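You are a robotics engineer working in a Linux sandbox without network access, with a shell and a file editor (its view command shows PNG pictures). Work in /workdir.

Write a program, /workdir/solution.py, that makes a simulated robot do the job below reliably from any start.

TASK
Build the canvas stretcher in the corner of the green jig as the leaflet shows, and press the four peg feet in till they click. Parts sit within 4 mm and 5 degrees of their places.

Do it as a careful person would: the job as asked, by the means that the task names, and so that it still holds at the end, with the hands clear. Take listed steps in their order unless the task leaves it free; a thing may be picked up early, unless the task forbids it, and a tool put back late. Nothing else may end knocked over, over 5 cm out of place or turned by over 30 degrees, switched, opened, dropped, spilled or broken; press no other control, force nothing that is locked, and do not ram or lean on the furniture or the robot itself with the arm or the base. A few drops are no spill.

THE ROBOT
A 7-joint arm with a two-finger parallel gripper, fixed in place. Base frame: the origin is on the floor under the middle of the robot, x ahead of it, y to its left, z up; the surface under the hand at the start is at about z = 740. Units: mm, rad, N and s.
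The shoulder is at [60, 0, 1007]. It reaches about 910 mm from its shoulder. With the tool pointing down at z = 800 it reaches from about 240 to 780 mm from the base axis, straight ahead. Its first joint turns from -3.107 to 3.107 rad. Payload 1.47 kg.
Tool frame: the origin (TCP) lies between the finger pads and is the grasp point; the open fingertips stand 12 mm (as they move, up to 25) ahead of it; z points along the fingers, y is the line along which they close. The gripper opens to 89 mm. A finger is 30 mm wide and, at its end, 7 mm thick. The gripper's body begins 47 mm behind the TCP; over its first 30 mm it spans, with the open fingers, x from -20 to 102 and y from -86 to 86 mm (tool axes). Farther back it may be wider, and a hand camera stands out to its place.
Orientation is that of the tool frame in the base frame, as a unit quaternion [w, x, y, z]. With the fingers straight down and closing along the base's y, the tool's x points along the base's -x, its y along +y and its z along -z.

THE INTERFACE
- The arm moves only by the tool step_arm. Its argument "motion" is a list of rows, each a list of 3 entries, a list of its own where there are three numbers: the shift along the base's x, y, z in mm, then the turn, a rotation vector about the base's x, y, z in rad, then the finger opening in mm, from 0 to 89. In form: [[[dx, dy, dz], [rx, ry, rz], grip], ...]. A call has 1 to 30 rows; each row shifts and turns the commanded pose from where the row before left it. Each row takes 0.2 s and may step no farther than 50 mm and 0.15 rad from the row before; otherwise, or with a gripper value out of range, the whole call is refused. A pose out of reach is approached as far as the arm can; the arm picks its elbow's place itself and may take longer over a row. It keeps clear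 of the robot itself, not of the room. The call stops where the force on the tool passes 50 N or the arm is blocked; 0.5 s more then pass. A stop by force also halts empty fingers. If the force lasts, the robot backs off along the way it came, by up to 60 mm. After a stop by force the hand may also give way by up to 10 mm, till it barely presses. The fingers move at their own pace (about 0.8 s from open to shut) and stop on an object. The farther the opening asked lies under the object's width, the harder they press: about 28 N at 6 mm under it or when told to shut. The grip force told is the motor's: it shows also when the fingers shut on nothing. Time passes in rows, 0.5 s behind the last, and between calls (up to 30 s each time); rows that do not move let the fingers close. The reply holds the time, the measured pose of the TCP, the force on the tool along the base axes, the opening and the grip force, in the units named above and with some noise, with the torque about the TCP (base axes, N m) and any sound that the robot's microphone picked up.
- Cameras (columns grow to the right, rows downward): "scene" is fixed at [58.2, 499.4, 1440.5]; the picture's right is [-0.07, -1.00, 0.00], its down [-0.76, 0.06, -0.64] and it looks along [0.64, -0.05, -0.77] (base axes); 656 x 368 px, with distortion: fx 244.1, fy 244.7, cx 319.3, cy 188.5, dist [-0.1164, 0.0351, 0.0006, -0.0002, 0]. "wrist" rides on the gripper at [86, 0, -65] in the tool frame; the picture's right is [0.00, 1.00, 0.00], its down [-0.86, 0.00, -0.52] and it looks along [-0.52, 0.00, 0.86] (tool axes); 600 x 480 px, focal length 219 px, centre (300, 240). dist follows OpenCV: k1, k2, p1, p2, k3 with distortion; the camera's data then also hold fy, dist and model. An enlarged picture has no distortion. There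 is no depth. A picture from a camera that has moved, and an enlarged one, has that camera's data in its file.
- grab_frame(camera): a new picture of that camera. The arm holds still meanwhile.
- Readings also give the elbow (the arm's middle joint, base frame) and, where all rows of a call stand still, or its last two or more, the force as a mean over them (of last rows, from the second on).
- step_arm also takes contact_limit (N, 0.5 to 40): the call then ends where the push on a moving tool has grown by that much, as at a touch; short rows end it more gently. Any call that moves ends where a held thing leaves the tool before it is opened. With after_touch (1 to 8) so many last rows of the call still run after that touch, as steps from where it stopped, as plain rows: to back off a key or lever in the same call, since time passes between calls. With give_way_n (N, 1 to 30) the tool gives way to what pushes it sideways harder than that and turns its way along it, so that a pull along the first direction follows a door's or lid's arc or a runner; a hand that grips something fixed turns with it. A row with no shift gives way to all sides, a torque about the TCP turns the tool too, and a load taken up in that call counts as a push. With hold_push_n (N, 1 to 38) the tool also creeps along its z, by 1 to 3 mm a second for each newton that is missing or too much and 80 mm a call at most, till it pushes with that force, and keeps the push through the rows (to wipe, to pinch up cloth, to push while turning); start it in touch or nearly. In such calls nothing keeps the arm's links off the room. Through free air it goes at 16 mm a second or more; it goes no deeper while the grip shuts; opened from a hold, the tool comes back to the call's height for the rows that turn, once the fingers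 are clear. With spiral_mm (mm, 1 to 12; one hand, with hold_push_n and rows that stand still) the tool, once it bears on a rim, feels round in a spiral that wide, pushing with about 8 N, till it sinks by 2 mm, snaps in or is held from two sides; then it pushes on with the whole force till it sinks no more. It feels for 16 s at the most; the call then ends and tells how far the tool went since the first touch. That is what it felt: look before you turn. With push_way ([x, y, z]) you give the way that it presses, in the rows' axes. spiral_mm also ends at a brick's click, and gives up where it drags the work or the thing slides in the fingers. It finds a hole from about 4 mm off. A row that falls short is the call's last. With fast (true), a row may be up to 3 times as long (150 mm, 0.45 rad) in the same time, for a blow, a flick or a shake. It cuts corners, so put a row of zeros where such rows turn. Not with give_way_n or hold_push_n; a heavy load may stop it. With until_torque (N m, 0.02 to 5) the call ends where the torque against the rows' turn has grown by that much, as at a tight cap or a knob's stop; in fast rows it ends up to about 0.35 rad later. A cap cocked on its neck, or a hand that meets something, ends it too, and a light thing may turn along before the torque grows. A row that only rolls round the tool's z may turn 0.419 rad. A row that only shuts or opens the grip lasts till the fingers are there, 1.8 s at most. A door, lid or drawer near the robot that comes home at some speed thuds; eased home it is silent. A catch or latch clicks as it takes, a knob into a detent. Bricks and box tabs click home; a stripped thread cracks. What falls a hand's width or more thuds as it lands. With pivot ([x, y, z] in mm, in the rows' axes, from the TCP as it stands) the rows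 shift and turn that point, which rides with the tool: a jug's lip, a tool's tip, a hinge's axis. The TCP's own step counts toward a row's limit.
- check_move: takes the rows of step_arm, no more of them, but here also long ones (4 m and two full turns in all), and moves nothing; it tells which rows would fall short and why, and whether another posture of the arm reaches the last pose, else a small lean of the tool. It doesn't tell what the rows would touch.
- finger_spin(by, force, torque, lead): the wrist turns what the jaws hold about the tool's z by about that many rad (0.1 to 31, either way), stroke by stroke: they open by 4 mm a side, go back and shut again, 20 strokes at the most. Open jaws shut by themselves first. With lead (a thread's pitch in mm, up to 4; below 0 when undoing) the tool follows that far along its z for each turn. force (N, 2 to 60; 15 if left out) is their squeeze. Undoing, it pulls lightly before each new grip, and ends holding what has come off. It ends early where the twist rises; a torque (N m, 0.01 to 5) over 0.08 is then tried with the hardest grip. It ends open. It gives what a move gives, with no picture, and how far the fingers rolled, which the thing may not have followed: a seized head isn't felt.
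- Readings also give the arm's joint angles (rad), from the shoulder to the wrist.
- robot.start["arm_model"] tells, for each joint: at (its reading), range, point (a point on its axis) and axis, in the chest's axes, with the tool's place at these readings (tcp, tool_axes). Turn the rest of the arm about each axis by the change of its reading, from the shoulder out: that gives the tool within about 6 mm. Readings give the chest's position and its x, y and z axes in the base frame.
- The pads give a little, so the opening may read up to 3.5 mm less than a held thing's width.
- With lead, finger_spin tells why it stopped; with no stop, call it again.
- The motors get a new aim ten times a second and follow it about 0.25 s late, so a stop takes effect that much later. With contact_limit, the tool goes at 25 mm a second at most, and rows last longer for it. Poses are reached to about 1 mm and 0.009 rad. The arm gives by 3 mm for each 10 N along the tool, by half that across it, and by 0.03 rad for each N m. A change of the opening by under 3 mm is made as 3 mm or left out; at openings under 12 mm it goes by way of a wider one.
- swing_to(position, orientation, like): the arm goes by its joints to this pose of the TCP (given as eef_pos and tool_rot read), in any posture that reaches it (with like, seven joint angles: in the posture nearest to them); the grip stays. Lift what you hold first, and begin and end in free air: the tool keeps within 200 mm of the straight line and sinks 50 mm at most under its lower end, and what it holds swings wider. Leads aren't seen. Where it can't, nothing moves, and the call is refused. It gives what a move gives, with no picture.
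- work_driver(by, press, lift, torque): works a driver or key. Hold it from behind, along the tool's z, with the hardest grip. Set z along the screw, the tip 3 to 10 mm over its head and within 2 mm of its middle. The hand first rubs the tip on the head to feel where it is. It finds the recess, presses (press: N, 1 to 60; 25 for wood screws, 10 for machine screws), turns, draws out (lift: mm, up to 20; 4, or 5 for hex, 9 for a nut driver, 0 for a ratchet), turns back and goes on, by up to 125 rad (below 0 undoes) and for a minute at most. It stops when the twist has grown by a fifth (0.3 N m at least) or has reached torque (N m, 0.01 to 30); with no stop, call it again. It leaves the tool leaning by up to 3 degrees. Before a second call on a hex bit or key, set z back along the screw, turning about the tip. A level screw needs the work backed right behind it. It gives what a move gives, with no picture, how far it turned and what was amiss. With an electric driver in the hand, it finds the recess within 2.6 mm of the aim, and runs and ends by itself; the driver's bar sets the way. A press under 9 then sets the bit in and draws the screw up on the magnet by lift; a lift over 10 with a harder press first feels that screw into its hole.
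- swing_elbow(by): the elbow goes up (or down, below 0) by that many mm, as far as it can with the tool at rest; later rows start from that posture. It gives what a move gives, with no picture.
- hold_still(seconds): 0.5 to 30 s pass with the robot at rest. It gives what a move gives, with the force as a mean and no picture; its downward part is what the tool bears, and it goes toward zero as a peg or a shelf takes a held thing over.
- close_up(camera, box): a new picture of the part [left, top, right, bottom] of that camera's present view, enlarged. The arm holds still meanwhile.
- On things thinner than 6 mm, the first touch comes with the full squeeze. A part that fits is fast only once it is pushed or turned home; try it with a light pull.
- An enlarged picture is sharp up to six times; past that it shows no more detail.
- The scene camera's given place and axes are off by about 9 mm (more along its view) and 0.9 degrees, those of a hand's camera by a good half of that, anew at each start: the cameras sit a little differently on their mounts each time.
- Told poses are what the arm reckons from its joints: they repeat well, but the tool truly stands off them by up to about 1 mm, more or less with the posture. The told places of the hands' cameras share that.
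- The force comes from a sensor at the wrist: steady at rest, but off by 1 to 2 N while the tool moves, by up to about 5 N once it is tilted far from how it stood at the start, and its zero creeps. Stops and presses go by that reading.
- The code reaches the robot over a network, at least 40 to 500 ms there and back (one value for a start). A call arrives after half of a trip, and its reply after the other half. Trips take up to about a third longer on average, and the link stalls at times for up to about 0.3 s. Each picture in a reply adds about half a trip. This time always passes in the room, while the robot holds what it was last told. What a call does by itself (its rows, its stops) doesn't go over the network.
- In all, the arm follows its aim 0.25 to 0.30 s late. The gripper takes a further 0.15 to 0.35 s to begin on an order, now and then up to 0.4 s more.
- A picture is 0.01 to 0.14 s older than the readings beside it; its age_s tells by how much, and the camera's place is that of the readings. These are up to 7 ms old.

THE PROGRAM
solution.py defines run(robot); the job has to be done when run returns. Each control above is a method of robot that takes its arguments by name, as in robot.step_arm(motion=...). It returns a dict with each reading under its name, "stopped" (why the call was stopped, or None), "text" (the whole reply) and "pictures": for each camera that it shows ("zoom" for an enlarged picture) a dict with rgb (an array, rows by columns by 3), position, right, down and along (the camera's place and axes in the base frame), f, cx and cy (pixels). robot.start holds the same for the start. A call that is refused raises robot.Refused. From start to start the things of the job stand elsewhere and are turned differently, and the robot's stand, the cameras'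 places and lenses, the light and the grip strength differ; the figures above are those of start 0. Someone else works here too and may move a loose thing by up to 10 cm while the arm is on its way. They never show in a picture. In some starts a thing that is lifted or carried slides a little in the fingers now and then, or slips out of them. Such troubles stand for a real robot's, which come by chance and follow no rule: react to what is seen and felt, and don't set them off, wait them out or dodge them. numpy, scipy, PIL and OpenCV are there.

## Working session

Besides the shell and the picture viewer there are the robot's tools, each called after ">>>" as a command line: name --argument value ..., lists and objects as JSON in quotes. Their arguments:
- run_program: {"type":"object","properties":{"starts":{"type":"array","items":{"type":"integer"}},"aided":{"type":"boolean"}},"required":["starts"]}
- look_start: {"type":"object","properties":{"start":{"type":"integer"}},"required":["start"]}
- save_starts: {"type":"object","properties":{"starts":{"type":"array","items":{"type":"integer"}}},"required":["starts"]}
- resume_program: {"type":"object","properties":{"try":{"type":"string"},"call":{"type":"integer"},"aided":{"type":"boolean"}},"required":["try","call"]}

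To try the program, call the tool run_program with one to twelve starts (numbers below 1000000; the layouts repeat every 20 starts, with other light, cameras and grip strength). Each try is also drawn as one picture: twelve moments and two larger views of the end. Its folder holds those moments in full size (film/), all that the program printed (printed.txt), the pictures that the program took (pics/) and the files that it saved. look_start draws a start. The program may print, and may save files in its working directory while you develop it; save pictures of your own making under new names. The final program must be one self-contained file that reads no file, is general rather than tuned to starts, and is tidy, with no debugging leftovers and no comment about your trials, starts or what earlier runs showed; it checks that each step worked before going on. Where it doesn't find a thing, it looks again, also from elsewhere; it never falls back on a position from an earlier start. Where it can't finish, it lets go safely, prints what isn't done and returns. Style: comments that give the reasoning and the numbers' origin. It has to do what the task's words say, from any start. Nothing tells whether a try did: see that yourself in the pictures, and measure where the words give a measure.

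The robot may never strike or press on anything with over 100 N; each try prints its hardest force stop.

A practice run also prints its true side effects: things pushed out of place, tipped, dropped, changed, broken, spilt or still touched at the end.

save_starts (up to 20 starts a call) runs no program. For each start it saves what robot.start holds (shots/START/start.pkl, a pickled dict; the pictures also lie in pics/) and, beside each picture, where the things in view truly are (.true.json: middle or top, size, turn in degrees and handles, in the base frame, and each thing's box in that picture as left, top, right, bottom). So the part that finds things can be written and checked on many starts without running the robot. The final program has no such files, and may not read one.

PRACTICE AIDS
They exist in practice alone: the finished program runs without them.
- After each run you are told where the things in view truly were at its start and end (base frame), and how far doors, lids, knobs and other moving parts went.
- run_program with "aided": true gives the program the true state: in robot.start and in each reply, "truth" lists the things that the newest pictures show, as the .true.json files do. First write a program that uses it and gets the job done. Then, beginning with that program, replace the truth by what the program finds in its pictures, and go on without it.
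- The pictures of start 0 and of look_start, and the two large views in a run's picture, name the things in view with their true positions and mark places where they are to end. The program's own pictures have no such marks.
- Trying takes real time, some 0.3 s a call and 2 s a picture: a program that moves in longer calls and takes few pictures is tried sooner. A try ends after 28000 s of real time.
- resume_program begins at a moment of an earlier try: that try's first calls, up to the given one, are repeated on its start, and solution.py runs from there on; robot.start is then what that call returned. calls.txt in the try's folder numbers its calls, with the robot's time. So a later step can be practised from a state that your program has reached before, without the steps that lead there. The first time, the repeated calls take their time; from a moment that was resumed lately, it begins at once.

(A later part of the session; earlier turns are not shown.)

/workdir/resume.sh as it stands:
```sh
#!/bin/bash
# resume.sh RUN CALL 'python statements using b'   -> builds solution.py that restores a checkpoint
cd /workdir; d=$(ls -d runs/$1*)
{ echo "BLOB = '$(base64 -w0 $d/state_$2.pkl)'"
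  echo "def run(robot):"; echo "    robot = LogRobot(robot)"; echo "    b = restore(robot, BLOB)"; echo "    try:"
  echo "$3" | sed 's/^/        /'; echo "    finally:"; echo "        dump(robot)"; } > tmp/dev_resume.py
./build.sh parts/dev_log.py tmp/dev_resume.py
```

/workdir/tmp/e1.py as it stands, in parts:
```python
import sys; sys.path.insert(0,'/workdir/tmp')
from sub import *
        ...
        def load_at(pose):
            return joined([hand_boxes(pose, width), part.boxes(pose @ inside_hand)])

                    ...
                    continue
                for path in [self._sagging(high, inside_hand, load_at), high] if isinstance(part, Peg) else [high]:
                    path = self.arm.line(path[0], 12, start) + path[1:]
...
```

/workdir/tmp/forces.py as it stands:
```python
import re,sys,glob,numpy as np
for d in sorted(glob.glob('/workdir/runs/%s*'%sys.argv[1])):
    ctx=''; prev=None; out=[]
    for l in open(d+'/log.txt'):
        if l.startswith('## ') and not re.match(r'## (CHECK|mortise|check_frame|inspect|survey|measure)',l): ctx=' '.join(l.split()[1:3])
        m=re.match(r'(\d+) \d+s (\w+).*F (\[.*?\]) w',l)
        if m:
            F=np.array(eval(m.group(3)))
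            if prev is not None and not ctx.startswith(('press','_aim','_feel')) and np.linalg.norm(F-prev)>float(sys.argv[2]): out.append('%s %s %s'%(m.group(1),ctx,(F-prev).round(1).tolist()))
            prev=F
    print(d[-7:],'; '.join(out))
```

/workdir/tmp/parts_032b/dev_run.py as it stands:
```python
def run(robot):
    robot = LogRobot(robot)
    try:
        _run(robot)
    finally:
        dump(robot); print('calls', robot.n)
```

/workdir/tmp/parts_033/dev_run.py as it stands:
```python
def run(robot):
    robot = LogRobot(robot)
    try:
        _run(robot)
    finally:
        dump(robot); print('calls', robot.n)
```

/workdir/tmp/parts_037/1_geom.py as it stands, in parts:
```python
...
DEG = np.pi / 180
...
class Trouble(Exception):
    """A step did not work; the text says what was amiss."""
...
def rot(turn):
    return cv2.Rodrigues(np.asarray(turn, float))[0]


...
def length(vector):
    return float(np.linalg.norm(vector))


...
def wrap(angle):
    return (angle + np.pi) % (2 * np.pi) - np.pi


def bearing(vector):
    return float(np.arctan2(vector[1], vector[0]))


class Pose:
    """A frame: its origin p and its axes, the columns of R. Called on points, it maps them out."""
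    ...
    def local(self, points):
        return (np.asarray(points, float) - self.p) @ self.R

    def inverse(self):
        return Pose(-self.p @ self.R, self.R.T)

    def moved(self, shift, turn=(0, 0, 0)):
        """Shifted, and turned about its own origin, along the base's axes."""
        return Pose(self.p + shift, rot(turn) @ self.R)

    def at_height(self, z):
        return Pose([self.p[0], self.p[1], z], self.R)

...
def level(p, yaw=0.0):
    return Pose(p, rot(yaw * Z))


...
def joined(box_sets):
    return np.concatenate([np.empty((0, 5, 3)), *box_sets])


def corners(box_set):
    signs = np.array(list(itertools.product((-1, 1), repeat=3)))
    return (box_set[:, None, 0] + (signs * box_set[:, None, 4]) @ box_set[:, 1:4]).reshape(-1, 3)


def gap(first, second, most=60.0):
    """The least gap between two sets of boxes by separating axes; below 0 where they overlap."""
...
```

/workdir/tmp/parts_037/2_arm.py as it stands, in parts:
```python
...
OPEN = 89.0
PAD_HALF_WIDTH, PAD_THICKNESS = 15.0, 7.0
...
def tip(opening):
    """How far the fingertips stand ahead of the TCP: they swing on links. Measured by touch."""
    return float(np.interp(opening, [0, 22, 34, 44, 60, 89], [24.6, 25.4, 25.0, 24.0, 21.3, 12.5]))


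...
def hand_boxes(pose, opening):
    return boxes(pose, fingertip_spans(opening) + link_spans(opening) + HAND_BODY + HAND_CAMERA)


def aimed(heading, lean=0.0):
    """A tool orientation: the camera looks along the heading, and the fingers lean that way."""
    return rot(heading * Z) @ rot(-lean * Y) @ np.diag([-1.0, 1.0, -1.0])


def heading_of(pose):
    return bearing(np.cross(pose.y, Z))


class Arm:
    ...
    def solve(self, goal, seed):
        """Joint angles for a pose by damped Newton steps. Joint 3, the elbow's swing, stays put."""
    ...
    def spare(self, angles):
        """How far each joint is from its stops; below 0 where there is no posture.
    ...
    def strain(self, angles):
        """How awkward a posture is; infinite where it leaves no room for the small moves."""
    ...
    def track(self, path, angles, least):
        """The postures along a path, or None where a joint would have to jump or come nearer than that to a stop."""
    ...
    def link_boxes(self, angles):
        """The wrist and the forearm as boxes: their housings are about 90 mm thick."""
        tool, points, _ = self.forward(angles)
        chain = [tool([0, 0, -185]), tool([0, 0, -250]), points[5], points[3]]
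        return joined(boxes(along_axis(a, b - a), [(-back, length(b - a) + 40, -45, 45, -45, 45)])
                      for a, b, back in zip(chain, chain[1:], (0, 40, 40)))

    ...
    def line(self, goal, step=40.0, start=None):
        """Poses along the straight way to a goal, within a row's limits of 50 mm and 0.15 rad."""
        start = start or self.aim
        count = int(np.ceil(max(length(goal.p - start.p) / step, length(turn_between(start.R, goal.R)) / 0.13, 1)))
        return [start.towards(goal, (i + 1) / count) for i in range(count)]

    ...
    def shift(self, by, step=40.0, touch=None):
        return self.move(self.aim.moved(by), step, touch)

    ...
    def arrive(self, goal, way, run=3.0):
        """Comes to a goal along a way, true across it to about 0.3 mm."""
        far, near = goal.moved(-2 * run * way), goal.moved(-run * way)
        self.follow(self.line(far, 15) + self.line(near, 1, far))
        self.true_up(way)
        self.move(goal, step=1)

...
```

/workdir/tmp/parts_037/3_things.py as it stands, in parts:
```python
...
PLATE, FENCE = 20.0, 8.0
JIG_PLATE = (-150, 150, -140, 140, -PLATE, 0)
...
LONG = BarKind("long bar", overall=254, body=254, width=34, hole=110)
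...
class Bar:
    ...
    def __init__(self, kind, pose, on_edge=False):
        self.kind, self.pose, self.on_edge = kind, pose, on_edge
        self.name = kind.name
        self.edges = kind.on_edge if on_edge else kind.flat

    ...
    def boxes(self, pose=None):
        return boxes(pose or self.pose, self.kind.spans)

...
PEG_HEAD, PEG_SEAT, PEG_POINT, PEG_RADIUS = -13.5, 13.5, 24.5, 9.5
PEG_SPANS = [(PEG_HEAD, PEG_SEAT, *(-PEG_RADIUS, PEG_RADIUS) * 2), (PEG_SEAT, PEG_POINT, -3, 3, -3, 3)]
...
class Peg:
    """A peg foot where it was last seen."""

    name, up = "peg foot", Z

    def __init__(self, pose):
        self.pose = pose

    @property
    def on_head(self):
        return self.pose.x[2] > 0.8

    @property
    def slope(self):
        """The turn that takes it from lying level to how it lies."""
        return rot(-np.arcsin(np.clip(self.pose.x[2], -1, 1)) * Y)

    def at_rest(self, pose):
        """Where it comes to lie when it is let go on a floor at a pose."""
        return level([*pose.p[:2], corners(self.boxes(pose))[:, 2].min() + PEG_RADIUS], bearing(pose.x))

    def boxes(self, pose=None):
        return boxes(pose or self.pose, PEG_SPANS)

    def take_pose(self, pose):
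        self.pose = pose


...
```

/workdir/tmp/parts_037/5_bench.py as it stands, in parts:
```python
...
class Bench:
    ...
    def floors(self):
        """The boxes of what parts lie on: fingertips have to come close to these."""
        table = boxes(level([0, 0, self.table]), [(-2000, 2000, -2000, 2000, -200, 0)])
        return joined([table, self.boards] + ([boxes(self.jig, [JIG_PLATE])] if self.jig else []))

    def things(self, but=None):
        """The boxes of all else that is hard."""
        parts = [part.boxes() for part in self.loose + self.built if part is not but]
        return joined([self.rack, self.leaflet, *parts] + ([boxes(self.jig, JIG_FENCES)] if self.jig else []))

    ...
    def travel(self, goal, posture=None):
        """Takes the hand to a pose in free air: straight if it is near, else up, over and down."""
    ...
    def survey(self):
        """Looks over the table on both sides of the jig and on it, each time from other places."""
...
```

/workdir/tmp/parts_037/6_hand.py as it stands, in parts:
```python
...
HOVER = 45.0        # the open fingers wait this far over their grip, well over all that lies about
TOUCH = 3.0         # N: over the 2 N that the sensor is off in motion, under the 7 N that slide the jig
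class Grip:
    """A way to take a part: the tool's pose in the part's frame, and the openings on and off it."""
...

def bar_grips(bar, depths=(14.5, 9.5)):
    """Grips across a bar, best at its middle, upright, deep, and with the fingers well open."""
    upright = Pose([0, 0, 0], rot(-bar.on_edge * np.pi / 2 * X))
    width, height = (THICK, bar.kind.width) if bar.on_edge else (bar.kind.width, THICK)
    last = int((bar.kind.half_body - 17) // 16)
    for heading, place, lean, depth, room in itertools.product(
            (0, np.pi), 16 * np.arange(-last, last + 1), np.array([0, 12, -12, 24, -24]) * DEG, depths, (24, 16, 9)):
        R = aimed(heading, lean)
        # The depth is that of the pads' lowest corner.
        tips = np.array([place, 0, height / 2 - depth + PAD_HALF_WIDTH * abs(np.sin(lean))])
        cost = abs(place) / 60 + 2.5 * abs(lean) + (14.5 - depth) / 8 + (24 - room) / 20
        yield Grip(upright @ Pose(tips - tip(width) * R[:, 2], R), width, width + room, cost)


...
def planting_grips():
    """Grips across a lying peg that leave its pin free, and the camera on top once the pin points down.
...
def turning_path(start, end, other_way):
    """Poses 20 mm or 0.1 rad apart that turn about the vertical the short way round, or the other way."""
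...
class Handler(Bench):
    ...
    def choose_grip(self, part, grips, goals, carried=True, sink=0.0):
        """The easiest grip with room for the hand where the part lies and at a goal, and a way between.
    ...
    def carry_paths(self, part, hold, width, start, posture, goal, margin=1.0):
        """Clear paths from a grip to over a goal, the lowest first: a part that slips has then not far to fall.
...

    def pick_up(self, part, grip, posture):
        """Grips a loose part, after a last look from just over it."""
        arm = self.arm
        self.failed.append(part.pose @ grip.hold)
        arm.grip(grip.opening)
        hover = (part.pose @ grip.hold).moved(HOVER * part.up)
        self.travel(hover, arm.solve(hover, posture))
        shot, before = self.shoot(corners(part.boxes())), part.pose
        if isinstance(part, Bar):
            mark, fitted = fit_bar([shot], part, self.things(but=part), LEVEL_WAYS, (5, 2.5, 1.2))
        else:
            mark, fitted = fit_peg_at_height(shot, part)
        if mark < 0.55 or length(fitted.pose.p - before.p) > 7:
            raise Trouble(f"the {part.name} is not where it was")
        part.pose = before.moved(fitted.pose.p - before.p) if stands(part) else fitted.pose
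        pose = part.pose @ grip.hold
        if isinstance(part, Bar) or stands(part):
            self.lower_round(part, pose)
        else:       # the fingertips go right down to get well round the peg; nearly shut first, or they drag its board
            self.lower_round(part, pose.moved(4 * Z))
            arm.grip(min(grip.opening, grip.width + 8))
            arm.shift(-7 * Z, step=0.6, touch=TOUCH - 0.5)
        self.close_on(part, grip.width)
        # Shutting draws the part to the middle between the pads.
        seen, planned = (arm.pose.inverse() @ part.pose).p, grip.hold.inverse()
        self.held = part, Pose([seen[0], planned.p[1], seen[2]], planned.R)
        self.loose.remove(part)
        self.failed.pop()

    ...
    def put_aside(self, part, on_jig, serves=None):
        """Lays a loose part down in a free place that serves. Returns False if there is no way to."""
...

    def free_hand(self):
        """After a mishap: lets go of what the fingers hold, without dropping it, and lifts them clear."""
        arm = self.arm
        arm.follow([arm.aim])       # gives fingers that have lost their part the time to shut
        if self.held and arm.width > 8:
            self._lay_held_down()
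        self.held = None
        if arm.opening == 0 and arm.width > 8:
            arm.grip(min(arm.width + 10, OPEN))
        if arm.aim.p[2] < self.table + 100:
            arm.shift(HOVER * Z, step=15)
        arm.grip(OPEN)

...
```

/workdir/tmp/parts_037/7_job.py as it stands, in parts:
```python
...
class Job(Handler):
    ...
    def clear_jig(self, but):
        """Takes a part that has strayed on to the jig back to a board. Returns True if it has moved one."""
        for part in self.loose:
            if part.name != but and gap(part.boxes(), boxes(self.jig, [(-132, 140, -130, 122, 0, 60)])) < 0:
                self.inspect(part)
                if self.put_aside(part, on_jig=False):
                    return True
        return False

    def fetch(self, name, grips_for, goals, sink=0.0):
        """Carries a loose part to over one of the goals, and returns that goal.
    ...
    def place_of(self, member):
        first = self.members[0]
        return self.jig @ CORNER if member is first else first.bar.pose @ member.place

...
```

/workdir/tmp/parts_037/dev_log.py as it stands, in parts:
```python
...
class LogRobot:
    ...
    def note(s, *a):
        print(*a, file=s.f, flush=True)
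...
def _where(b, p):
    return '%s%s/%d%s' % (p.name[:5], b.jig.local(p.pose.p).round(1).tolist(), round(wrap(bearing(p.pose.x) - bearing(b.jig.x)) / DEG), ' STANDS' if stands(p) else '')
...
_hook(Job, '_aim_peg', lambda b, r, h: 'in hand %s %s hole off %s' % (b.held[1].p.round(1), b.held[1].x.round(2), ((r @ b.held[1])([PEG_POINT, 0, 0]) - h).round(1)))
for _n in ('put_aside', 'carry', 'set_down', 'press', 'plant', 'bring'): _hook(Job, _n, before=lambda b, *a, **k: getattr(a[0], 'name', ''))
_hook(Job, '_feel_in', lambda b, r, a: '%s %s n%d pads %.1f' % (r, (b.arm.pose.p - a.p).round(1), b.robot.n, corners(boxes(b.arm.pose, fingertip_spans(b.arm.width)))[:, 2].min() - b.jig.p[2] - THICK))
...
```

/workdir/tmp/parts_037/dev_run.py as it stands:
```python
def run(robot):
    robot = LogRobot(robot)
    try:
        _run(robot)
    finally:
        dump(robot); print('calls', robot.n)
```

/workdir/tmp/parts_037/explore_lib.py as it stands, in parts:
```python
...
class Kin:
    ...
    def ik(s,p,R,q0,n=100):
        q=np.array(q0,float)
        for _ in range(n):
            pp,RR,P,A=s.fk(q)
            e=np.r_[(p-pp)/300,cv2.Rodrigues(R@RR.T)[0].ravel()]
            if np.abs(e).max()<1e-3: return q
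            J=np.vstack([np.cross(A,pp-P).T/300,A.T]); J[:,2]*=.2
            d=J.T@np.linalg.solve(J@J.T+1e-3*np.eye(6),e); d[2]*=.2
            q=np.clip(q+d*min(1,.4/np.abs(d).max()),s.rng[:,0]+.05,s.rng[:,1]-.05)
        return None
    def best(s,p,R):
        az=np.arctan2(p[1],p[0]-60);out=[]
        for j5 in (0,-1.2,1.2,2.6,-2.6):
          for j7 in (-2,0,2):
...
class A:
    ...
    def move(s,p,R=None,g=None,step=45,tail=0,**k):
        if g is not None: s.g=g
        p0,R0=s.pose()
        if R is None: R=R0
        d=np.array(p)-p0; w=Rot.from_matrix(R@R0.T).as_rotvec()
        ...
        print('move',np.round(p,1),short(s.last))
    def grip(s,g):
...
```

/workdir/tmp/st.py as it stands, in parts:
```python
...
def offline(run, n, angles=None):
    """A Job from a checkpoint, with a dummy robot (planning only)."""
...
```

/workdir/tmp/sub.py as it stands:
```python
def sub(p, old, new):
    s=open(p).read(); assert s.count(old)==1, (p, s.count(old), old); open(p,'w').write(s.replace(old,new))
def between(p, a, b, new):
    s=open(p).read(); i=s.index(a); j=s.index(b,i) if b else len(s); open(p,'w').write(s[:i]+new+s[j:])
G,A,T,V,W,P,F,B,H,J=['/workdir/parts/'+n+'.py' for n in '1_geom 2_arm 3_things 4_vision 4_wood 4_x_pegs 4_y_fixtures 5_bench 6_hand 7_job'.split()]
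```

```bash
cd /workdir && cat >> tmp/e1.py <<'E'
sub(H,"self._sagging(high, inside_hand, load_at)","self._sagging(high, part, inside_hand, load_at)")
sub(H,"    def pick_up(self, part, grip, posture):",'''    def _sagging(self, path, peg, inside_hand, load_at):
        """A peg's path, lowered as far as there is room wherever the peg still lies level.

        It stays over the level of the jig's top, and so over any part that has been moved unseen.
        """
        obstacles = joined([self.obstacles(but=peg), boxes(self.jig, [(-2000, 2000, -2000, 2000, -PLATE, 0)])])
        rooms = [0.0 if abs((pose @ inside_hand).x[2]) > 0.4 else
                 next(by for by in itertools.count(0.0, 5) if gap(load_at(pose.moved(-(by + 5) * Z)), obstacles, 8) < 7)
                 for pose in path]
        # It rises a pose or two ahead of what is in its way, since the arm cuts corners.
        return [pose.moved(-by * Z) for pose, by in zip(path, uniform_filter1d(minimum_filter1d(rooms, 5), 3))]

    def pick_up(self, part, grip, posture):''')
sub(H,'''    def free_hand(self):''','''    def drag_clear(self, part):
        """Drags a part away from what leaves the fingers no room beside it. Returns False if that would not help.

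        The shut fingertips press on its top: their rubber holds better than what it lies on. It goes by 14 mm,
        a finger's thickness and its play, and may push a board along by as much.
        """
        arm, low = self.arm, corners(part.boxes())[:, 2].min()
        walls = joined([self.things(but=part)] + [boxes(self.jig, [JIG_PLATE])] * bool(low < self.jig.p[2] - 5))
        on_top = Pose([0, 0, 0], part.pose.R.T) @ level([0, 0, 0], bearing(part.pose.x))
        ways = [rot((bearing(part.pose.x) + angle * DEG) * Z) @ X for angle in (90, 270, 0, 180, 45, 135, 225, 315)]
        place = max((part.pose.moved(14 * way) for way in ways), key=lambda at: round(gap(part.boxes(at), walls, 18)))
        if gap(part.boxes(place), walls, 18) < gap(part.boxes(), walls, 18) + 4:
            return False
        top = corners(boxes(part.pose, [(0, 0, *part.spans[0][2:])]))[:, 2].max() - part.pose.p[2]
        presses = []
        for heading, lean in itertools.product(np.arange(4) * np.pi / 2, np.array([0, 15, -15, 30, -30]) * DEG):
            R = aimed(heading, lean)
            tips = (top + 3 + PAD_HALF_WIDTH * abs(np.sin(lean))) * Z
            presses.append(Grip(on_top @ Pose(tips - tip(0) * R[:, 2], R), 0, 0, 2.5 * abs(lean)))
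        plan = self.choose_grip(part, presses, [place], carried=False)
        if not plan:
            return False
        over = part.pose @ plan[0].hold
        arm.grip(0)
        self.travel(over.moved(HOVER * Z), arm.solve(over.moved(HOVER * Z), plan[1]))
        arm.arrive(over.moved(8 * Z), -Z)
        if arm.shift(-18 * Z, step=1, touch=TOUCH):
            arm.shift(-3 * Z)       # 5 to 10 N, by how far the arm is stretched
            arm.shift(place.p - part.pose.p, step=1.5)
        arm.shift(HOVER * Z, step=15)
        arm.grip(OPEN)
        self.survey()
        return True

    def free_hand(self):''')
sub(T,'''        self.name = kind.name
        self.edges''','''        self.name, self.spans = kind.name, kind.spans
        self.edges''')
sub(T,'boxes(pose or self.pose, self.kind.spans)','boxes(pose or self.pose, self.spans)')
sub(T,'name, up = "peg foot", Z','name, up, spans = "peg foot", Z, PEG_SPANS')
sub(J,'''                return None
        raise Trouble(f"there is no way''','''                return None
        if any(self.drag_clear(part) for part in parts):
            return None
        raise Trouble(f"there is no way''')
sub(J,'''                if self.put_aside(part, on_jig=False):''','''                if self.put_aside(part, on_jig=False) or self.drag_clear(part):''')
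E
python3 tmp/e1.py && ./build.sh parts/dev_log.py parts/dev_run.py && grep -n "PEG_SPANS\|\.spans" parts/*.py; grep -n "CHECKPOINT" runs/036_start53/log.txt | head -12
```

```text
parts/3_things.py:70:        self.spans = [(-self.half_body, self.half_body, -width / 2, width / 2, -THICK / 2, THICK / 2)]
parts/3_things.py:72:            self.spans.append((-self.half, self.half, -width / 2, width / 2, -3, 3))
parts/3_things.py:73:        self.hole_height = self.spans[-1][5]
parts/3_things.py:78:        body, tenon = np.array(self.spans[0][1::2]), np.array(self.spans[-1][1::2])
parts/3_things.py:84:            end = side * tenon * X + (tenon - 2 * (len(self.spans) - 1)) * up
parts/3_things.py:106:        self.name, self.spans = kind.name, kind.spans
parts/3_things.py:114:        return boxes(pose or self.pose, self.spans)
parts/3_things.py:130:PEG_SPANS = [(PEG_HEAD, PEG_SEAT, *(-PEG_RADIUS, PEG_RADIUS) * 2), (PEG_SEAT, PEG_POINT, -3, 3, -3, 3)]
parts/3_things.py:148:    name, up, spans = "peg foot", Z, PEG_SPANS
parts/3_things.py:167:        return boxes(pose or self.pose, PEG_SPANS)
parts/6_hand.py:329:        top = corners(boxes(part.pose, [(0, 0, *part.spans[0][2:])]))[:, 2].max() - part.pose.p[2]
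52:## CHECKPOINT 57 
94:## CHECKPOINT 93 
130:## CHECKPOINT 120 
152:## CHECKPOINT 140 
182:## CHECKPOINT 165 
199:## CHECKPOINT 180 
219:## CHECKPOINT 198 
257:## CHECKPOINT 230 
284:## CHECKPOINT 255 
311:## CHECKPOINT 280 
338:## CHECKPOINT 302 
365:## CHECKPOINT 327 
```

```bash
cd /workdir && cp tmp/parts_037/3_things.py parts/3_things.py && python3 - <<'E'
import sys; sys.path.insert(0,'/workdir/tmp')
from sub import *
between(H,"        arm, low = self.arm, corners(part.boxes())","        plan = self.choose_grip(part, presses",'''        arm, heights = self.arm, corners(part.boxes())[:, 2]
        walls = joined([self.things(but=part)] + [boxes(self.jig, [JIG_PLATE])] * int(heights.min() < self.jig.p[2] - 5))
        top = level([*part.pose.p[:2], heights.max()], bearing(part.pose.x))
        places = [part.pose.moved(14 * rot(angle * DEG * Z) @ top.x) for angle in (90, 270, 0, 180, 45, 135, 225, 315)]
        place = max(places, key=lambda pose: round(gap(part.boxes(pose), walls, 18)))
        if gap(part.boxes(place), walls, 18) < gap(part.boxes(), walls, 18) + 4:
            return False
        presses = []
        for heading, lean in itertools.product(np.arange(4) * np.pi / 2, np.array([0, 15, -15, 30, -30]) * DEG):
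            R = aimed(heading, lean)
            hold = Pose((3 + PAD_HALF_WIDTH * abs(np.sin(lean))) * Z - tip(0) * R[:, 2], R)
            presses.append(Grip(part.pose.inverse() @ top @ hold, 0, 0, 2.5 * abs(lean)))
''')
sub(H,"if arm.shift(-18 * Z, step=1, touch=TOUCH):","if arm.shift(-(11 + top.p[2] - part.pose.p[2]) * Z, step=1, touch=TOUCH):")
E
sed -i "s/for _n in ('put_aside', 'carry'/for _n in ('drag_clear', 'put_aside', 'carry'/" parts/dev_log.py
./resume.sh 036_start53 230 'b.next_step()
b.next_step()
print(b.undone())'
```

```text
(no output)
```

>>> resume_program --try "036_start53" --call 230

```text
start 53: the program crashed; ended at 397 s after 40 calls; force stops 0; side effects: none; picture: runs/038_start53/film.png
truly, at the start (base frame, mm): long bar middle [39.0, 679.0, 753.0], turned -56.0 degrees; long bar middle [231.0, 555.0, 755.0], turned 45.0 degrees; cross brace middle [122.0, 526.0, 755.0], turned 48.0 degrees; short bar middle [547.0, 244.0, 755.0], turned -135.0 degrees; short bar middle [588.0, 192.0, 755.0], turned -135.0 degrees; peg foot middle [669.0, 80.0, 749.0], turned 62.0 degrees; peg foot middle [513.0, 69.0, 749.0], turned -48.0 degrees; peg foot middle [744.0, 274.0, 749.0], turned 110.0 degrees; peg foot middle [785.0, 204.0, 749.0], turned 169.0 degrees; corner jig middle [385.0, 400.0, 754.0], turned -45.0 degrees; long bar board middle [167.0, 596.0, 743.0], turned -44.0 degrees
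truly, at the end (base frame, mm): long bar middle [39.0, 679.0, 753.0], turned -56.0 degrees; long bar middle [457.0, 475.0, 769.0], turned -45.0 degrees; cross brace middle [122.0, 526.0, 755.0], turned 48.0 degrees; short bar middle [320.0, 493.0, 769.0], turned -135.0 degrees; short bar middle [500.0, 256.0, 749.0], turned -135.0 degrees; peg foot middle [669.0, 80.0, 749.0], turned 62.0 degrees; peg foot middle [513.0, 69.0, 749.0], turned -48.0 degrees; peg foot middle [744.0, 274.0, 749.0], turned 110.0 degrees; peg foot middle [785.0, 204.0, 749.0], turned 169.0 degrees; short bar board middle [594.0, 192.0, 749.0], turned -45.0 degrees; corner jig middle [385.0, 400.0, 754.0], turned -45.0 degrees; red painting t-shirt middle [873.0, 126.0, 775.0], its own corners (two of the hem, then the upper outer ends) [[848.0, 66.0, 741.0], [851.0, 135.0, 741.0], [956.0, 193.0, 741.0], [918.0, 115.0, 741.0]], the middle of its top edge [900.0, 121.0, 817.0], 17% lying open; stretcher leaflet middle [561.0, 654.0, 873.0], turned -31.0 degrees
Traceback (most recent call last):
  File "solution.py", line 2275, in run
    b.next_step()
    ~~~~~~~~~~~^^
  File "solution.py", line 2266, in _next_step
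    return _next(self)
  File "solution.py", line 1896, in next_step
    self.slide(member) if member.bar else self.bring(member)
                                          ~~~~~~~~~~^^^^^^^^
  File "solution.py", line 2234, in g
    try: r = f(self, *a, **k)
             ~^^^^^^^^^^^^^^^
  File "solution.py", line 1967, in bring
    goal = self.fetch(member.kind.name, bar_grips, [berth] if member.kind is LONG else [berth, berth @ about])
  File "solution.py", line 1936, in fetch
    raise Trouble(f"there is no way to take a {name}" if parts else f"no {name} is to be seen")
<run_path>.Trouble: there is no way to take a short bar
```

```bash
cd /workdir && cut -c1-230 runs/038_start53/log.txt | grep -v close_up | sed -n 1,60p; ./py - <<'E'
from st import *
b=offline('036_start53',230)
for x in b.boards: print(b.jig.local(x[0]).round(1), x[4].round(1), round(wrap(bearing(x[1])-bearing(b.jig.x))/DEG,1))
for x in b.rack: print(b.jig.local(x[0]).round(1), x[4].round(1))
E
```

```text
231 330s hold_still {'seconds': 0.5} -> [344.4, 365.9, 985.9] F [0.3, 0.3, 0.0] w 88.8 q [0.904,-0.154,0.019,2.203,-0.042,0.923,0.234]  
## CHECKPOINT 231 
## bring right short bar
233 332s step_arm n5 d[ 44.8 -98.1 -96. ] w0.62 g89  -> [389.9, 267.7, 889.9] F [0.4, 0.7, 0.3] w 88.8 q [0.824,-0.045,-0.145,2.328,0.000,0.859,-0.634]  
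235 334s swing_to  -> [573.4, 129.6, 854.4] F [0.0, 0.7, -1.0] w 88.8 q [0.079,0.279,0.009,2.112,0.829,0.759,-1.892]  
## inspect short[175.4, -20.7, -10.9]/88 
## put_aside short bar
## drag_clear short bar
237 337s step_arm n1 d[0. 0. 0.] w0.00 g0  -> [572.8, 130.0, 854.2] F [0.0, 1.1, -0.5] w 0.0 q [0.080,0.279,0.009,2.114,0.827,0.757,-1.890]  
238 342s swing_to  -> [495.8, 260.7, 850.3] F [0.3, 0.4, 0.4] w 0.0 q [0.569,0.271,-0.031,2.054,0.010,0.815,1.351]  
239 343s step_arm n1 d[  0.1  -0.6 -19.4] w0.00 g0  -> [496.1, 259.2, 830.4] F [0.1, 0.6, 0.1] w 0.0 q [0.567,0.305,-0.031,2.073,0.012,0.763,1.356]  
240 345s step_arm n6 d[  0.   0. -34.] w0.00 g0  -> [495.6, 259.3, 796.2] F [-0.2, 0.8, 0.3] w 0.0 q [0.565,0.372,-0.030,2.093,0.016,0.677,1.353]  
241 346s step_arm n4 d[ 0.3  0.8 -3. ] w0.01 g0  -> [496.1, 260.0, 793.3] F [0.0, 0.8, 0.7] w 0.0 q [0.559,0.382,-0.024,2.086,0.026,0.675,1.333]  
242 350s step_arm n21 d[  0.   0. -20.] w0.00 g0 {'contact_limit': 3.0} -> [496.9, 259.7, 782.8] F [0.2, 0.8, 0.1] w 0.0 q [0.557,0.405,-0.023,2.087,0.026,0.651,1.333] {'stopped in row 15': "the force on the tool changed by as muc
243 351s step_arm n1 d[ 0.  0. -3.] w0.00 g0  -> [497.1, 259.9, 782.7] F [-1.9, -0.5, 5.9] w 0.0 q [0.559,0.407,-0.024,2.087,0.024,0.649,1.335]  
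244 353s step_arm n10 d[  9.5 -10.3   0. ] w0.00 g0  -> [506.2, 252.1, 782.6] F [-2.1, 2.9, 5.0] w 0.0 q [0.536,0.415,-0.026,2.072,0.031,0.653,1.302]  
245 355s step_arm n3 d[ 0.  0. 45.] w0.00 g0  -> [506.1, 250.3, 824.7] F [0.2, 0.7, 0.4] w 0.0 q [0.539,0.328,-0.031,2.058,0.024,0.757,1.309]  
246 357s step_arm n1 d[0. 0. 0.] w0.00 g89  -> [506.3, 250.4, 824.6] F [0.2, 0.7, 0.4] w 88.8 q [0.538,0.330,-0.031,2.056,0.024,0.757,1.309]  
248 359s step_arm n5 d[ 74.1  42.7 154.7] w0.56 g89  -> [580.1, 292.5, 979.9] F [-0.2, -0.4, 0.7] w 88.8 q [0.824,0.393,-0.147,1.581,-0.541,1.192,1.721]  
251 361s step_arm n5 d[  -9.8 -172.4   21.7] w0.38 g89  -> [570.2, 121.4, 1001.0] F [0.4, 0.5, 0.7] w 88.8 q [0.504,0.105,-0.220,1.845,-0.145,1.121,1.168]  
254 365s step_arm n9 d[-176.6  275.9    0. ] w0.00 g89  -> [393.9, 396.2, 1001.1] F [0.7, 0.8, 0.2] w 88.8 q [0.843,0.166,0.108,1.740,-0.194,1.274,1.834]  
257 366s step_arm n4 d[-124.9   50.1  -21.7] w0.49 g89  -> [270.8, 446.1, 979.4] F [0.7, 0.0, 0.7] w 88.8 q [1.112,0.190,0.276,1.827,-0.583,1.377,2.094]  
259 370s swing_to  -> [198.2, 568.6, 1001.4] F [-0.2, 0.7, 0.3] w 88.8 q [1.339,0.260,0.035,1.655,-0.126,1.087,0.679]  
262 372s step_arm n5 d[-176.9   44.4  -21.9] w0.44 g89  -> [22.0, 613.7, 980.1] F [1.5, 0.6, -0.2] w 88.8 q [1.730,0.358,0.086,1.648,-0.654,1.058,1.580]  
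## survey peg f[424.6, -20.1, -10.7]/-73 peg f[337.9, 168.4, -12.0]/-25 peg f[329.7, -143.8, -12.6]/177 peg f[424.5, 140.2, -11.1]/124 short[182.0, -19.8, -11.3]/90 long [-443.9, -48.3, -8.4]/169 cross[-276.3, -96.9, -5.8]/93 (20s
264 391s hold_still {'seconds': 0.5} -> [20.9, 612.8, 979.9] F [0.8, 1.1, -0.5] w 88.8 q [1.728,0.354,0.087,1.653,-0.653,1.056,1.578]  
## CHECKPOINT 264 
## bring right short bar
266 395s step_arm n12 d[ 354.4 -258.1 -126.3] w0.81 g89  -> [375.3, 354.8, 853.4] F [0.9, 0.7, 0.6] w 88.8 q [1.260,0.136,-0.248,2.314,-0.824,0.707,1.927]  
269 397s step_arm n6 d[ 150.4 -129.1   35.7] w0.72 g89  -> [525.5, 225.9, 888.9] F [0.2, 0.7, 0.5] w 88.8 q [0.867,0.265,-0.447,1.970,0.145,0.935,1.082]  
## inspect short[182.1, -19.8, -11.4]/90 
## put_aside short bar
## drag_clear short bar
## TROUBLE in bring there is no way to take a short barTraceback (most recent call last):
  File "<stdin>", line 1, in <module>
ModuleNotFoundError: No module named 'st'
```

```bash
cd /workdir && python3 - <<'E'
import sys; sys.path.insert(0,'/workdir/tmp')
from sub import *
sub(H,"def bar_grips(bar, depths=(14.5, 9.5)):","def bar_grips(bar, depths=(14.5, 9.5, 6.5)):")
sub(H,"""It goes by 14 mm,
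        a finger's thickness and its play, and may push a board along by as much.""","""It goes by 18 mm,
        a finger's thickness and its play, and may push a board along by as much.""")
sub(H,"part.pose.moved(14 * rot(angle","part.pose.moved(18 * rot(angle")
sub(H,"round(gap(part.boxes(pose), walls, 18)))","round(gap(part.boxes(pose), walls, 25)))")
sub(H,"if gap(part.boxes(place), walls, 18) < gap(part.boxes(), walls, 18) + 4:","if gap(part.boxes(place), walls, 25) < gap(part.boxes(), walls, 25) + 4:")
sub(H,"arm.shift(-3 * Z)       # 5 to 10 N, by how far the arm is stretched","arm.shift(-5 * Z)       # about 10 N")
E
cat > tmp/drop_test.txt <<'E'
def hold_bar():
    for _ in range(5):
        try:
            b.free_hand()
            m = next(m for m in b.members if not m.home)
            berth = b.place_of(m).moved(b.jig.R @ m.berth)
            goal = b.fetch(m.kind.name, bar_grips, [berth] if m.kind is LONG else [berth, berth @ level([0,0,0], np.pi)])
            if goal: return goal
        except Trouble as e:
            print('  trouble', e); b.free_hand(); b.survey()
    raise Trouble('no recovery')
for u, v, h, yaw in DROPS:
    goal = hold_bar()
    print('held; next drop', u, v, h, yaw)
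    part = b.held[0]
    at = Pose(b.jig([u, v, h]), rot(yaw * DEG * Z) @ goal.R) @ b.held[1].inverse()
    b.arm.move(b.arm.aim.at_height(max(b.arm.aim.p[2], at.p[2]) + 20)); b.arm.move(at.moved(20 * Z)); b.arm.move(at)
    b.robot.note('## DROPPED', u, v, h, yaw)
    b.arm.grip(b.arm.width + 14); b.held = None
    b.free_hand(); b.survey()
    print('  ->', [_where(b, p) + ' roll %.0f pitch %.0f' % (np.degrees(np.arcsin(p.pose.y[2])), np.degrees(np.arcsin(p.pose.x[2]))) for p in b.loose if p.name == part.name])
hold_bar(); print('held')
E
./resume.sh 036_start53 230 "DROPS=[(153,-20,26,0),(160,-20,39,0),(168,-20,26,0),(152,-20,39,8),(183,-20,39,0),(165,-20,39,20),(149,-20,39,0)]
$(cat tmp/drop_test.txt)"
```

```text
(no output)
```

>>> resume_program --try "036_start53" --call 230

```text
start 53: the program ran to its end; ended at 1025 s after 384 calls; force stops 0; side effects: st side1 is still touched; picture: runs/039_start53/film.png
truly, at the start (base frame, mm): long bar middle [39.0, 679.0, 753.0], turned -56.0 degrees; long bar middle [231.0, 555.0, 755.0], turned 45.0 degrees; cross brace middle [122.0, 526.0, 755.0], turned 48.0 degrees; short bar middle [547.0, 244.0, 755.0], turned -135.0 degrees; short bar middle [588.0, 192.0, 755.0], turned -135.0 degrees; peg foot middle [669.0, 80.0, 749.0], turned 62.0 degrees; peg foot middle [513.0, 69.0, 749.0], turned -48.0 degrees; peg foot middle [744.0, 274.0, 749.0], turned 110.0 degrees; peg foot middle [785.0, 204.0, 749.0], turned 169.0 degrees; corner jig middle [385.0, 400.0, 754.0], turned -45.0 degrees; long bar board middle [167.0, 596.0, 743.0], turned -44.0 degrees
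truly, at the end (base frame, mm): long bar middle [39.0, 679.0, 753.0], turned -56.0 degrees; long bar middle [457.0, 475.0, 769.0], turned -45.0 degrees; cross brace middle [122.0, 526.0, 755.0], turned 48.0 degrees; short bar middle [320.0, 493.0, 769.0], turned -135.0 degrees; short bar middle [445.0, 306.0, 787.0], turned -135.0 degrees; peg foot middle [669.0, 80.0, 749.0], turned 62.0 degrees; peg foot middle [513.0, 69.0, 749.0], turned -48.0 degrees; peg foot middle [744.0, 274.0, 749.0], turned 110.0 degrees; peg foot middle [785.0, 204.0, 749.0], turned 169.0 degrees; corner jig middle [385.0, 400.0, 754.0], turned -45.0 degrees; short bar board middle [602.0, 184.0, 749.0], turned -45.0 degrees; stretcher leaflet middle [561.0, 654.0, 873.0], turned -31.0 degrees; long bar board middle [167.0, 596.0, 743.0], turned -44.0 degrees
held; next drop 153 -20 26 0
  -> ['short[191.7, -20.0, -8.1]/92 roll -11 pitch -0']
held; next drop 160 -20 39 0
  -> ['short[181.1, -20.1, -2.5]/89 STANDS roll 90 pitch -0']
held; next drop 168 -20 26 0
  -> ['short[171.7, -22.3, -11.2]/87 roll 0 pitch -0']
held; next drop 152 -20 39 8
  -> ['short[197.3, -13.6, -9.1]/94 roll -10 pitch -1']
held; next drop 183 -20 39 0
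  -> ['short[181.6, -17.2, -10.8]/99 roll 0 pitch -0']
held; next drop 165 -20 39 20
  -> ['short[185.0, -28.9, -10.7]/83 roll 0 pitch -0']
held; next drop 149 -20 39 0
  -> ['short[199.4, -16.9, -7.6]/94 roll -11 pitch -1']
held
```

```bash
cd /workdir && grep "^##" runs/039_start53/log.txt | grep -v survey | cut -c1-200; python3 tmp/forces.py 039 7 | head -20
```

```text
## inspect short[175.3, -20.8, -10.7]/88 
## put_aside short bar
## drag_clear short bar
## inspect short[190.4, -19.1, -11.4]/90 
## pick_up short[190.4, -19.1, -11.4]/90 w34/58 cost 0.6 hold [ 0.  0. 24.] lean 0
## carry 
## DROPPED 153 -20 26 0
## inspect short[192.0, -20.1, -7.9]/92 
## pick_up short[192.0, -20.1, -7.9]/92 w34/50 cost 0.7 hold [-16.   0.  20.] lean 11
## carry 
## DROPPED 160 -20 39 0
## inspect short[180.8, -19.6, -3.3]/89 STANDS 
## put_aside short bar
## pick_up short[180.8, -19.6, -3.3]/89 STANDS w18/42 cost 0.0 hold [ 0. 28.  0.] lean 0
## carry 
## set_down 
## inspect short[238.6, -14.8, -5.5]/90 
## pick_up short[238.6, -14.8, -5.5]/90 w34/58 cost 0.0 hold [ 0.  0. 20.] lean 0
## carry 
## DROPPED 168 -20 26 0
## inspect short[171.7, -22.5, -10.8]/87 
## put_aside short bar
## drag_clear short bar
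## inspect short[188.6, -24.6, -10.8]/87 
## pick_up short[188.6, -24.6, -10.8]/87 w34/58 cost 0.6 hold [ 0.  0. 24.] lean 0
## carry 
## DROPPED 152 -20 39 8
## inspect short[197.2, -12.9, -7.6]/94 
## pick_up short[197.2, -12.9, -7.6]/94 w34/58 cost 0.0 hold [ 0.  0. 20.] lean 10
## carry 
## DROPPED 183 -20 39 0
## inspect short[181.3, -17.0, -11.8]/99 
## pick_up short[181.3, -17.0, -11.8]/99 w34/58 cost 1.4 hold [-48.   0.  24.] lean 0
## carry 
## DROPPED 165 -20 39 20
## inspect short[184.7, -28.5, -11.2]/83 
## pick_up short[184.7, -28.5, -11.2]/83 w34/58 cost 1.2 hold [32.  0. 24.] lean 0
## carry 
## DROPPED 149 -20 39 0
## inspect short[199.5, -16.5, -7.6]/94 
## pick_up short[199.5, -16.5, -7.6]/94 w34/58 cost 0.0 hold [ 0.  0. 20.] lean 11
## carry 
start53 243 drag_clear short [-3.8, -2.2, 9.3]; 245 drag_clear short [3.4, -2.6, -7.4]; 430 drag_clear short [-2.8, -1.9, 8.8]; 432 drag_clear short [2.5, -2.3, -8.6]
```

```bash
cd /workdir && ./build.sh parts/dev_log.py parts/dev_run.py && cat > tmp/routes.py <<'E'
from st import *
import time, re
S=S_
for run in sys.argv[1:]:
  for d in sorted(glob.glob('/workdir/runs/%s*'%run)):
    name=os.path.basename(d); log=open(d+'/log.txt').read()
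    out=[]; t0=time.process_time()
    for n,what in re.findall(r'## CHECKPOINT (\d+) *\n## (plant)',log):
        b=offline(name,int(n))
        foot=next(f for f in b.feet if not f.home)
        goals=[S.Pose(foot.hole+(PEG_POINT+1)*Z,b.jig.R@rot(a*DEG*Z)@rot(np.pi/2*Y)) for a in range(0,360,30)]
        parts=[p for p in b.loose if p.name==S.Peg.name]
        p=min(parts,key=lambda p:length(p.pose.p-b.jig.p))
        r=b.choose_grip(p,S.planting_grips(),goals,sink=9.)
        if not r: out.append('-'); continue
        g,q,goal=r
        path=next(b.carry_paths(p,g.hold,g.width,p.pose@g.hold,q,goal))
        L=np.array([b.jig.local((t@g.hold.inverse()).p) for t in path])
        via=np.linalg.norm(L[:,:2]-[0,40],axis=1).min()<1
        off=L[3:][L[3:,0]>160]
        ps=b.arm.track(path,q,0)
        out.append('%s n%d z%.0f-%.0f/%.0f s%.1f'%('V' if via else 'o',len(path),off[:,2].min() if len(off) else 0,off[:,2].max() if len(off) else 0,L[-1,2],b.arm.strain(ps[-1])))
    print(name[4:],'%.0fs'%(time.process_time()-t0),' | '.join(out),flush=True)
E
timeout 560 ./py tmp/routes.py 032 033
```

```text
start42 29s V n38 z17-35/57 s0.2 | - | o n34 z20-115/115 s0.2 | o n47 z22-57/57 s0.3 | o n57 z20-115/115 s0.4
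start43 38s V n49 z20-30/80 s0.2 | V n44 z22-37/57 s0.2 | o n66 z20-80/80 s0.3 | o n60 z22-57/57 s0.3 | o n55 z20-115/115 s0.5
start44 7s V n49 z17-30/57 s0.1 | - | o n39 z22-57/57 s0.1 | - | V n40 z17-30/57 s0.1 | V n46 z22-32/57 s1.1 | V n45 z17-37/57 s1.2
start45 5s V n41 z22-37/57 s0.3 | V n36 z17-37/57 s0.7 | - | V n34 z17-30/57 s0.9 | V n45 z22-32/57 s1.3
start46 80s - | V n34 z17-30/57 s0.2 | - | o n34 z22-57/57 s0.2 | o n34 z22-57/57 s0.2 | o n32 z22-57/57 s0.8 | V n44 z22-32/57 s0.4 | V n56 z17-35/57 s0.4
start47 29s V n41 z22-35/57 s0.3 | - | V n53 z17-30/57 s0.1 | V n42 z22-30/57 s1.1 | o n24 z22-57/57 s0.7 | o n24 z22-57/57 s0.7
start48 29s - | o n39 z22-57/57 s1.3 | o n30 z22-57/57 s0.2 | V n38 z22-34/57 s0.2 | - | V n33 z17-35/57 s0.4 | - | o n39 z22-57/57 s0.4
start49 14s V n47 z17-30/57 s0.3 | - | o n30 z22-57/57 s0.9 | V n42 z17-30/57 s1.8
start50 32s o n29 z22-57/57 s0.2 | - | o n36 z22-57/57 s0.2 | o n34 z20-80/80 s0.2 | - | V n41 z17-32/57 s0.2 | o n26 z22-57/57 s0.2 | - | V n41 z17-32/57 s0.3 | o n39 z22-57/57 s0.2
start51 54s - | - | V n33 z17-35/57 s0.4 | - | o n26 z22-57/57 s0.4 | V n46 z22-34/57 s0.9 | o n23 z35-57/57 s0.9
start52 29s - | V n34 z17-35/57 s0.1 | - | - | o n53 z20-115/115 s0.1 | V n41 z17-32/57 s0.1 | o n31 z22-57/57 s1.1 | V n47 z17-30/57 s1.2
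start53 15s - | - | V n33 z17-30/57 s0.2 | V n50 z17-30/57 s0.3 | o n50 z23-115/115 s0.3
start54 12s o n29 z22-57/57 s0.8 | V n52 z22-32/57 s0.2 | V n47 z22-32/57 s0.9 | o n48 z22-57/57 s0.7
start55 27s V n45 z17-37/57 s0.2 | - | o n34 z20-80/80 s0.2 | - | V n53 z20-32/115 s0.1 | V n33 z17-35/57 s0.1 | o n34 z22-57/57 s1.3 | -
start57 8s V n37 z22-37/57 s0.1 | V n33 z17-30/57 s0.1 | - | o n39 z22-57/57 s0.3 | o n37 z22-57/57 s0.3 | - | V n36 z17-30/57 s1.0 | V n43 z22-32/57 s0.9
start58 14s - | V n33 z17-30/57 s0.2 | o n33 z20-115/115 s0.2 | - | o n26 z22-57/57 s0.3 | V n52 z22-32/57 s0.4
start59 22s - | V n33 z17-30/57 s0.3 | o n51 z20-80/80 s0.1 | V n44 z22-37/57 s0.9 | V n48 z17-37/57 s1.9
start60 9s V n38 z17-34/57 s0.2 | V n37 z17-34/57 s0.2 | - | o n34 z22-57/57 s0.2 | - | o n26 z22-57/57 s0.4 | -
```

```bash
cd /workdir && cat > tmp/routes2.py <<'E'
from st import *
import time, re
S=S_
for run in sys.argv[1:]:
  for d in sorted(glob.glob('/workdir/runs/%s*'%run)):
    name=os.path.basename(d); log=open(d+'/log.txt').read()
    out=[]; t0=time.process_time()
    for n,what in re.findall(r'## CHECKPOINT (\d+) *\n## (plant)',log):
        b=offline(name,int(n))
        foot=next(f for f in b.feet if not f.home)
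        goals=[S.Pose(foot.hole+(PEG_POINT+1)*Z,b.jig.R@rot(a*DEG*Z)@rot(np.pi/2*Y)) for a in range(0,360,30)]
        parts=[p for p in b.loose if p.name==S.Peg.name]
        p=min(parts,key=lambda p:length(p.pose.p-b.jig.p))
        r=b.choose_grip(p,S.planting_grips(),goals,sink=9.)
        if not r: continue
        g,q,goal=r; ih=g.hold.inverse(); start=p.pose@g.hold
        first,last=S.Pose(p.pose.p,start.R),S.Pose(goal.p,goal.R@g.hold.R)
        turn=wrap(heading_of(last)-heading_of(first)); obs=joined([b.floors(),b.things(but=p)])
        res=[]
        for mid in ([0,40,0],[130,20,0],[200,0,0]):
          s=''
          for share in (0,0.5,1):
            best='?'
            for ow in (0,1):
              t=turn-ow*2*np.pi*np.sign(turn)
              if abs(t)>5: continue
              m=S.Pose(b.jig(mid),rot(share*t*Z)@first.R)
              def leg(a,c,tt):
                  w=wrap(heading_of(c)-heading_of(a)); return S.turning_path(a,c,abs(w-tt)>1)
              path=[first]+leg(first,m,share*t)+leg(m,last,(1-share)*t)
              path=[x.at_height(b.jig.p[2]+57).moved(-x.R@ih.p) for x in path]
              if any(gap(joined([hand_boxes(x,g.width),p.boxes(x@ih)]),obs,8)<7 for x in path[1:]): why='c'
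              else:
                a=q; why='Y'
                for x in b.arm.line(path[0],12,start)+path[1:]:
                    a0,a=a,b.arm.solve(x,a); sp=b.arm.spare(a)
                    if a is None: why='n'; break
                    if sp.min()<0.15: why=str(sp.argmin()+1); break
                    if np.abs(a-a0).max()>.6: why='j'; break
                    if gap(b.arm.link_boxes(a),obs,16)<12: why='l'; break
              if best=='?' or why=='Y': best=why
            s+=best
          res.append(s)
        out.append('/'.join(res))
    print(name[4:],' | '.join(out),flush=True)
E
timeout 570 ./py tmp/routes2.py 032 033
```

```text
start42 YYY/YYY/YYY | 6YY/6YY/6YY | 7YY/7YY/7YY | 777/777/777
start43 6YY/6YY/6YY | YYY/YYY/YYY | cc7/777/777 | cYY/7YY/7YY | 6YY/6YY/7YY
start44 YYY/YYY/YYY | 7YY/YYY/YYY | YYY/YYY/YYY | YYY/YYY/YYY | YYY/YYY/YYY
start45 YYY/YYY/YYY | YYY/YYY/6YY | YYY/YYY/YYY | YYY/YYY/YYY
start46 YYY/YYY/YYY | 6YY/6YY/6YY | 6YY/6Y4/6Yn | 7YY/7YY/7YY | YYY/YYY/YYY | YYY/YYY/YYY
start47 YYY/YYY/YYY | YYY/YYY/YYY | YYY/YYY/YYY | 66Y/6YY/6YY | 76Y/7YY/7YY
start48 555/Y55/Y55 | 6YY/YYY/YYY | YYY/YYY/YYY | YYY/YYY/YYY | 7YY/YYY/YYY
start49 YYY/YYY/YYY | ccc/YY6/YY6 | YYY/YYY/YYY
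start50 nYY/Y4Y/YnY | 7YY/YYY/YYY | 444/444/444 | 444/444/444 | 7YY/YYY/YYY | YYY/YYY/YYY | 6YY/YY4/YY4
start51 YYY/YYY/YYY | 6YY/6YY/YYY | YYY/4YY/44Y | ccc/YYY/YYY
start52 YYY/YYY/YYY | 6YY/6YY/7YY | YYY/YYY/YYY | ccc/YYY/YYY | YYY/YYY/YYY
start53 YYY/YYY/YYY | YYY/YYY/YYY | 7Y7/7Y7/7Y7
start54 7YY/6YY/6YY | YYY/YYY/YYY | YYY/YYY/YYY | 7YY/7Y7/7Y7
start55 YYY/YYY/YYY | 6Y4/6Yn/6Y4 | 6YY/6YY/6YY | YYY/YYY/YYY | 7YY/7YY/7YY
start57 YYY/YYY/YYY | YYY/YYY/YYY | 7YY/7YY/7YY | 6YY/6YY/6YY | YYY/YYY/YYY | YYY/YYY/YYY
start58 YYY/YYY/YYY | 6YY/6YY/6YY | 7YY/YYY/YYY | YYY/YYY/YYY
start59 YYY/YYY/YYY | 6YY/7YY/7YY | YYY/6YY/6YY | YYY/YYY/YYY
start60 YYY/YYY/YYY | YYY/YYY/YYY | 6YY/6YY/6YY | 7YY/YYY/YYY
```

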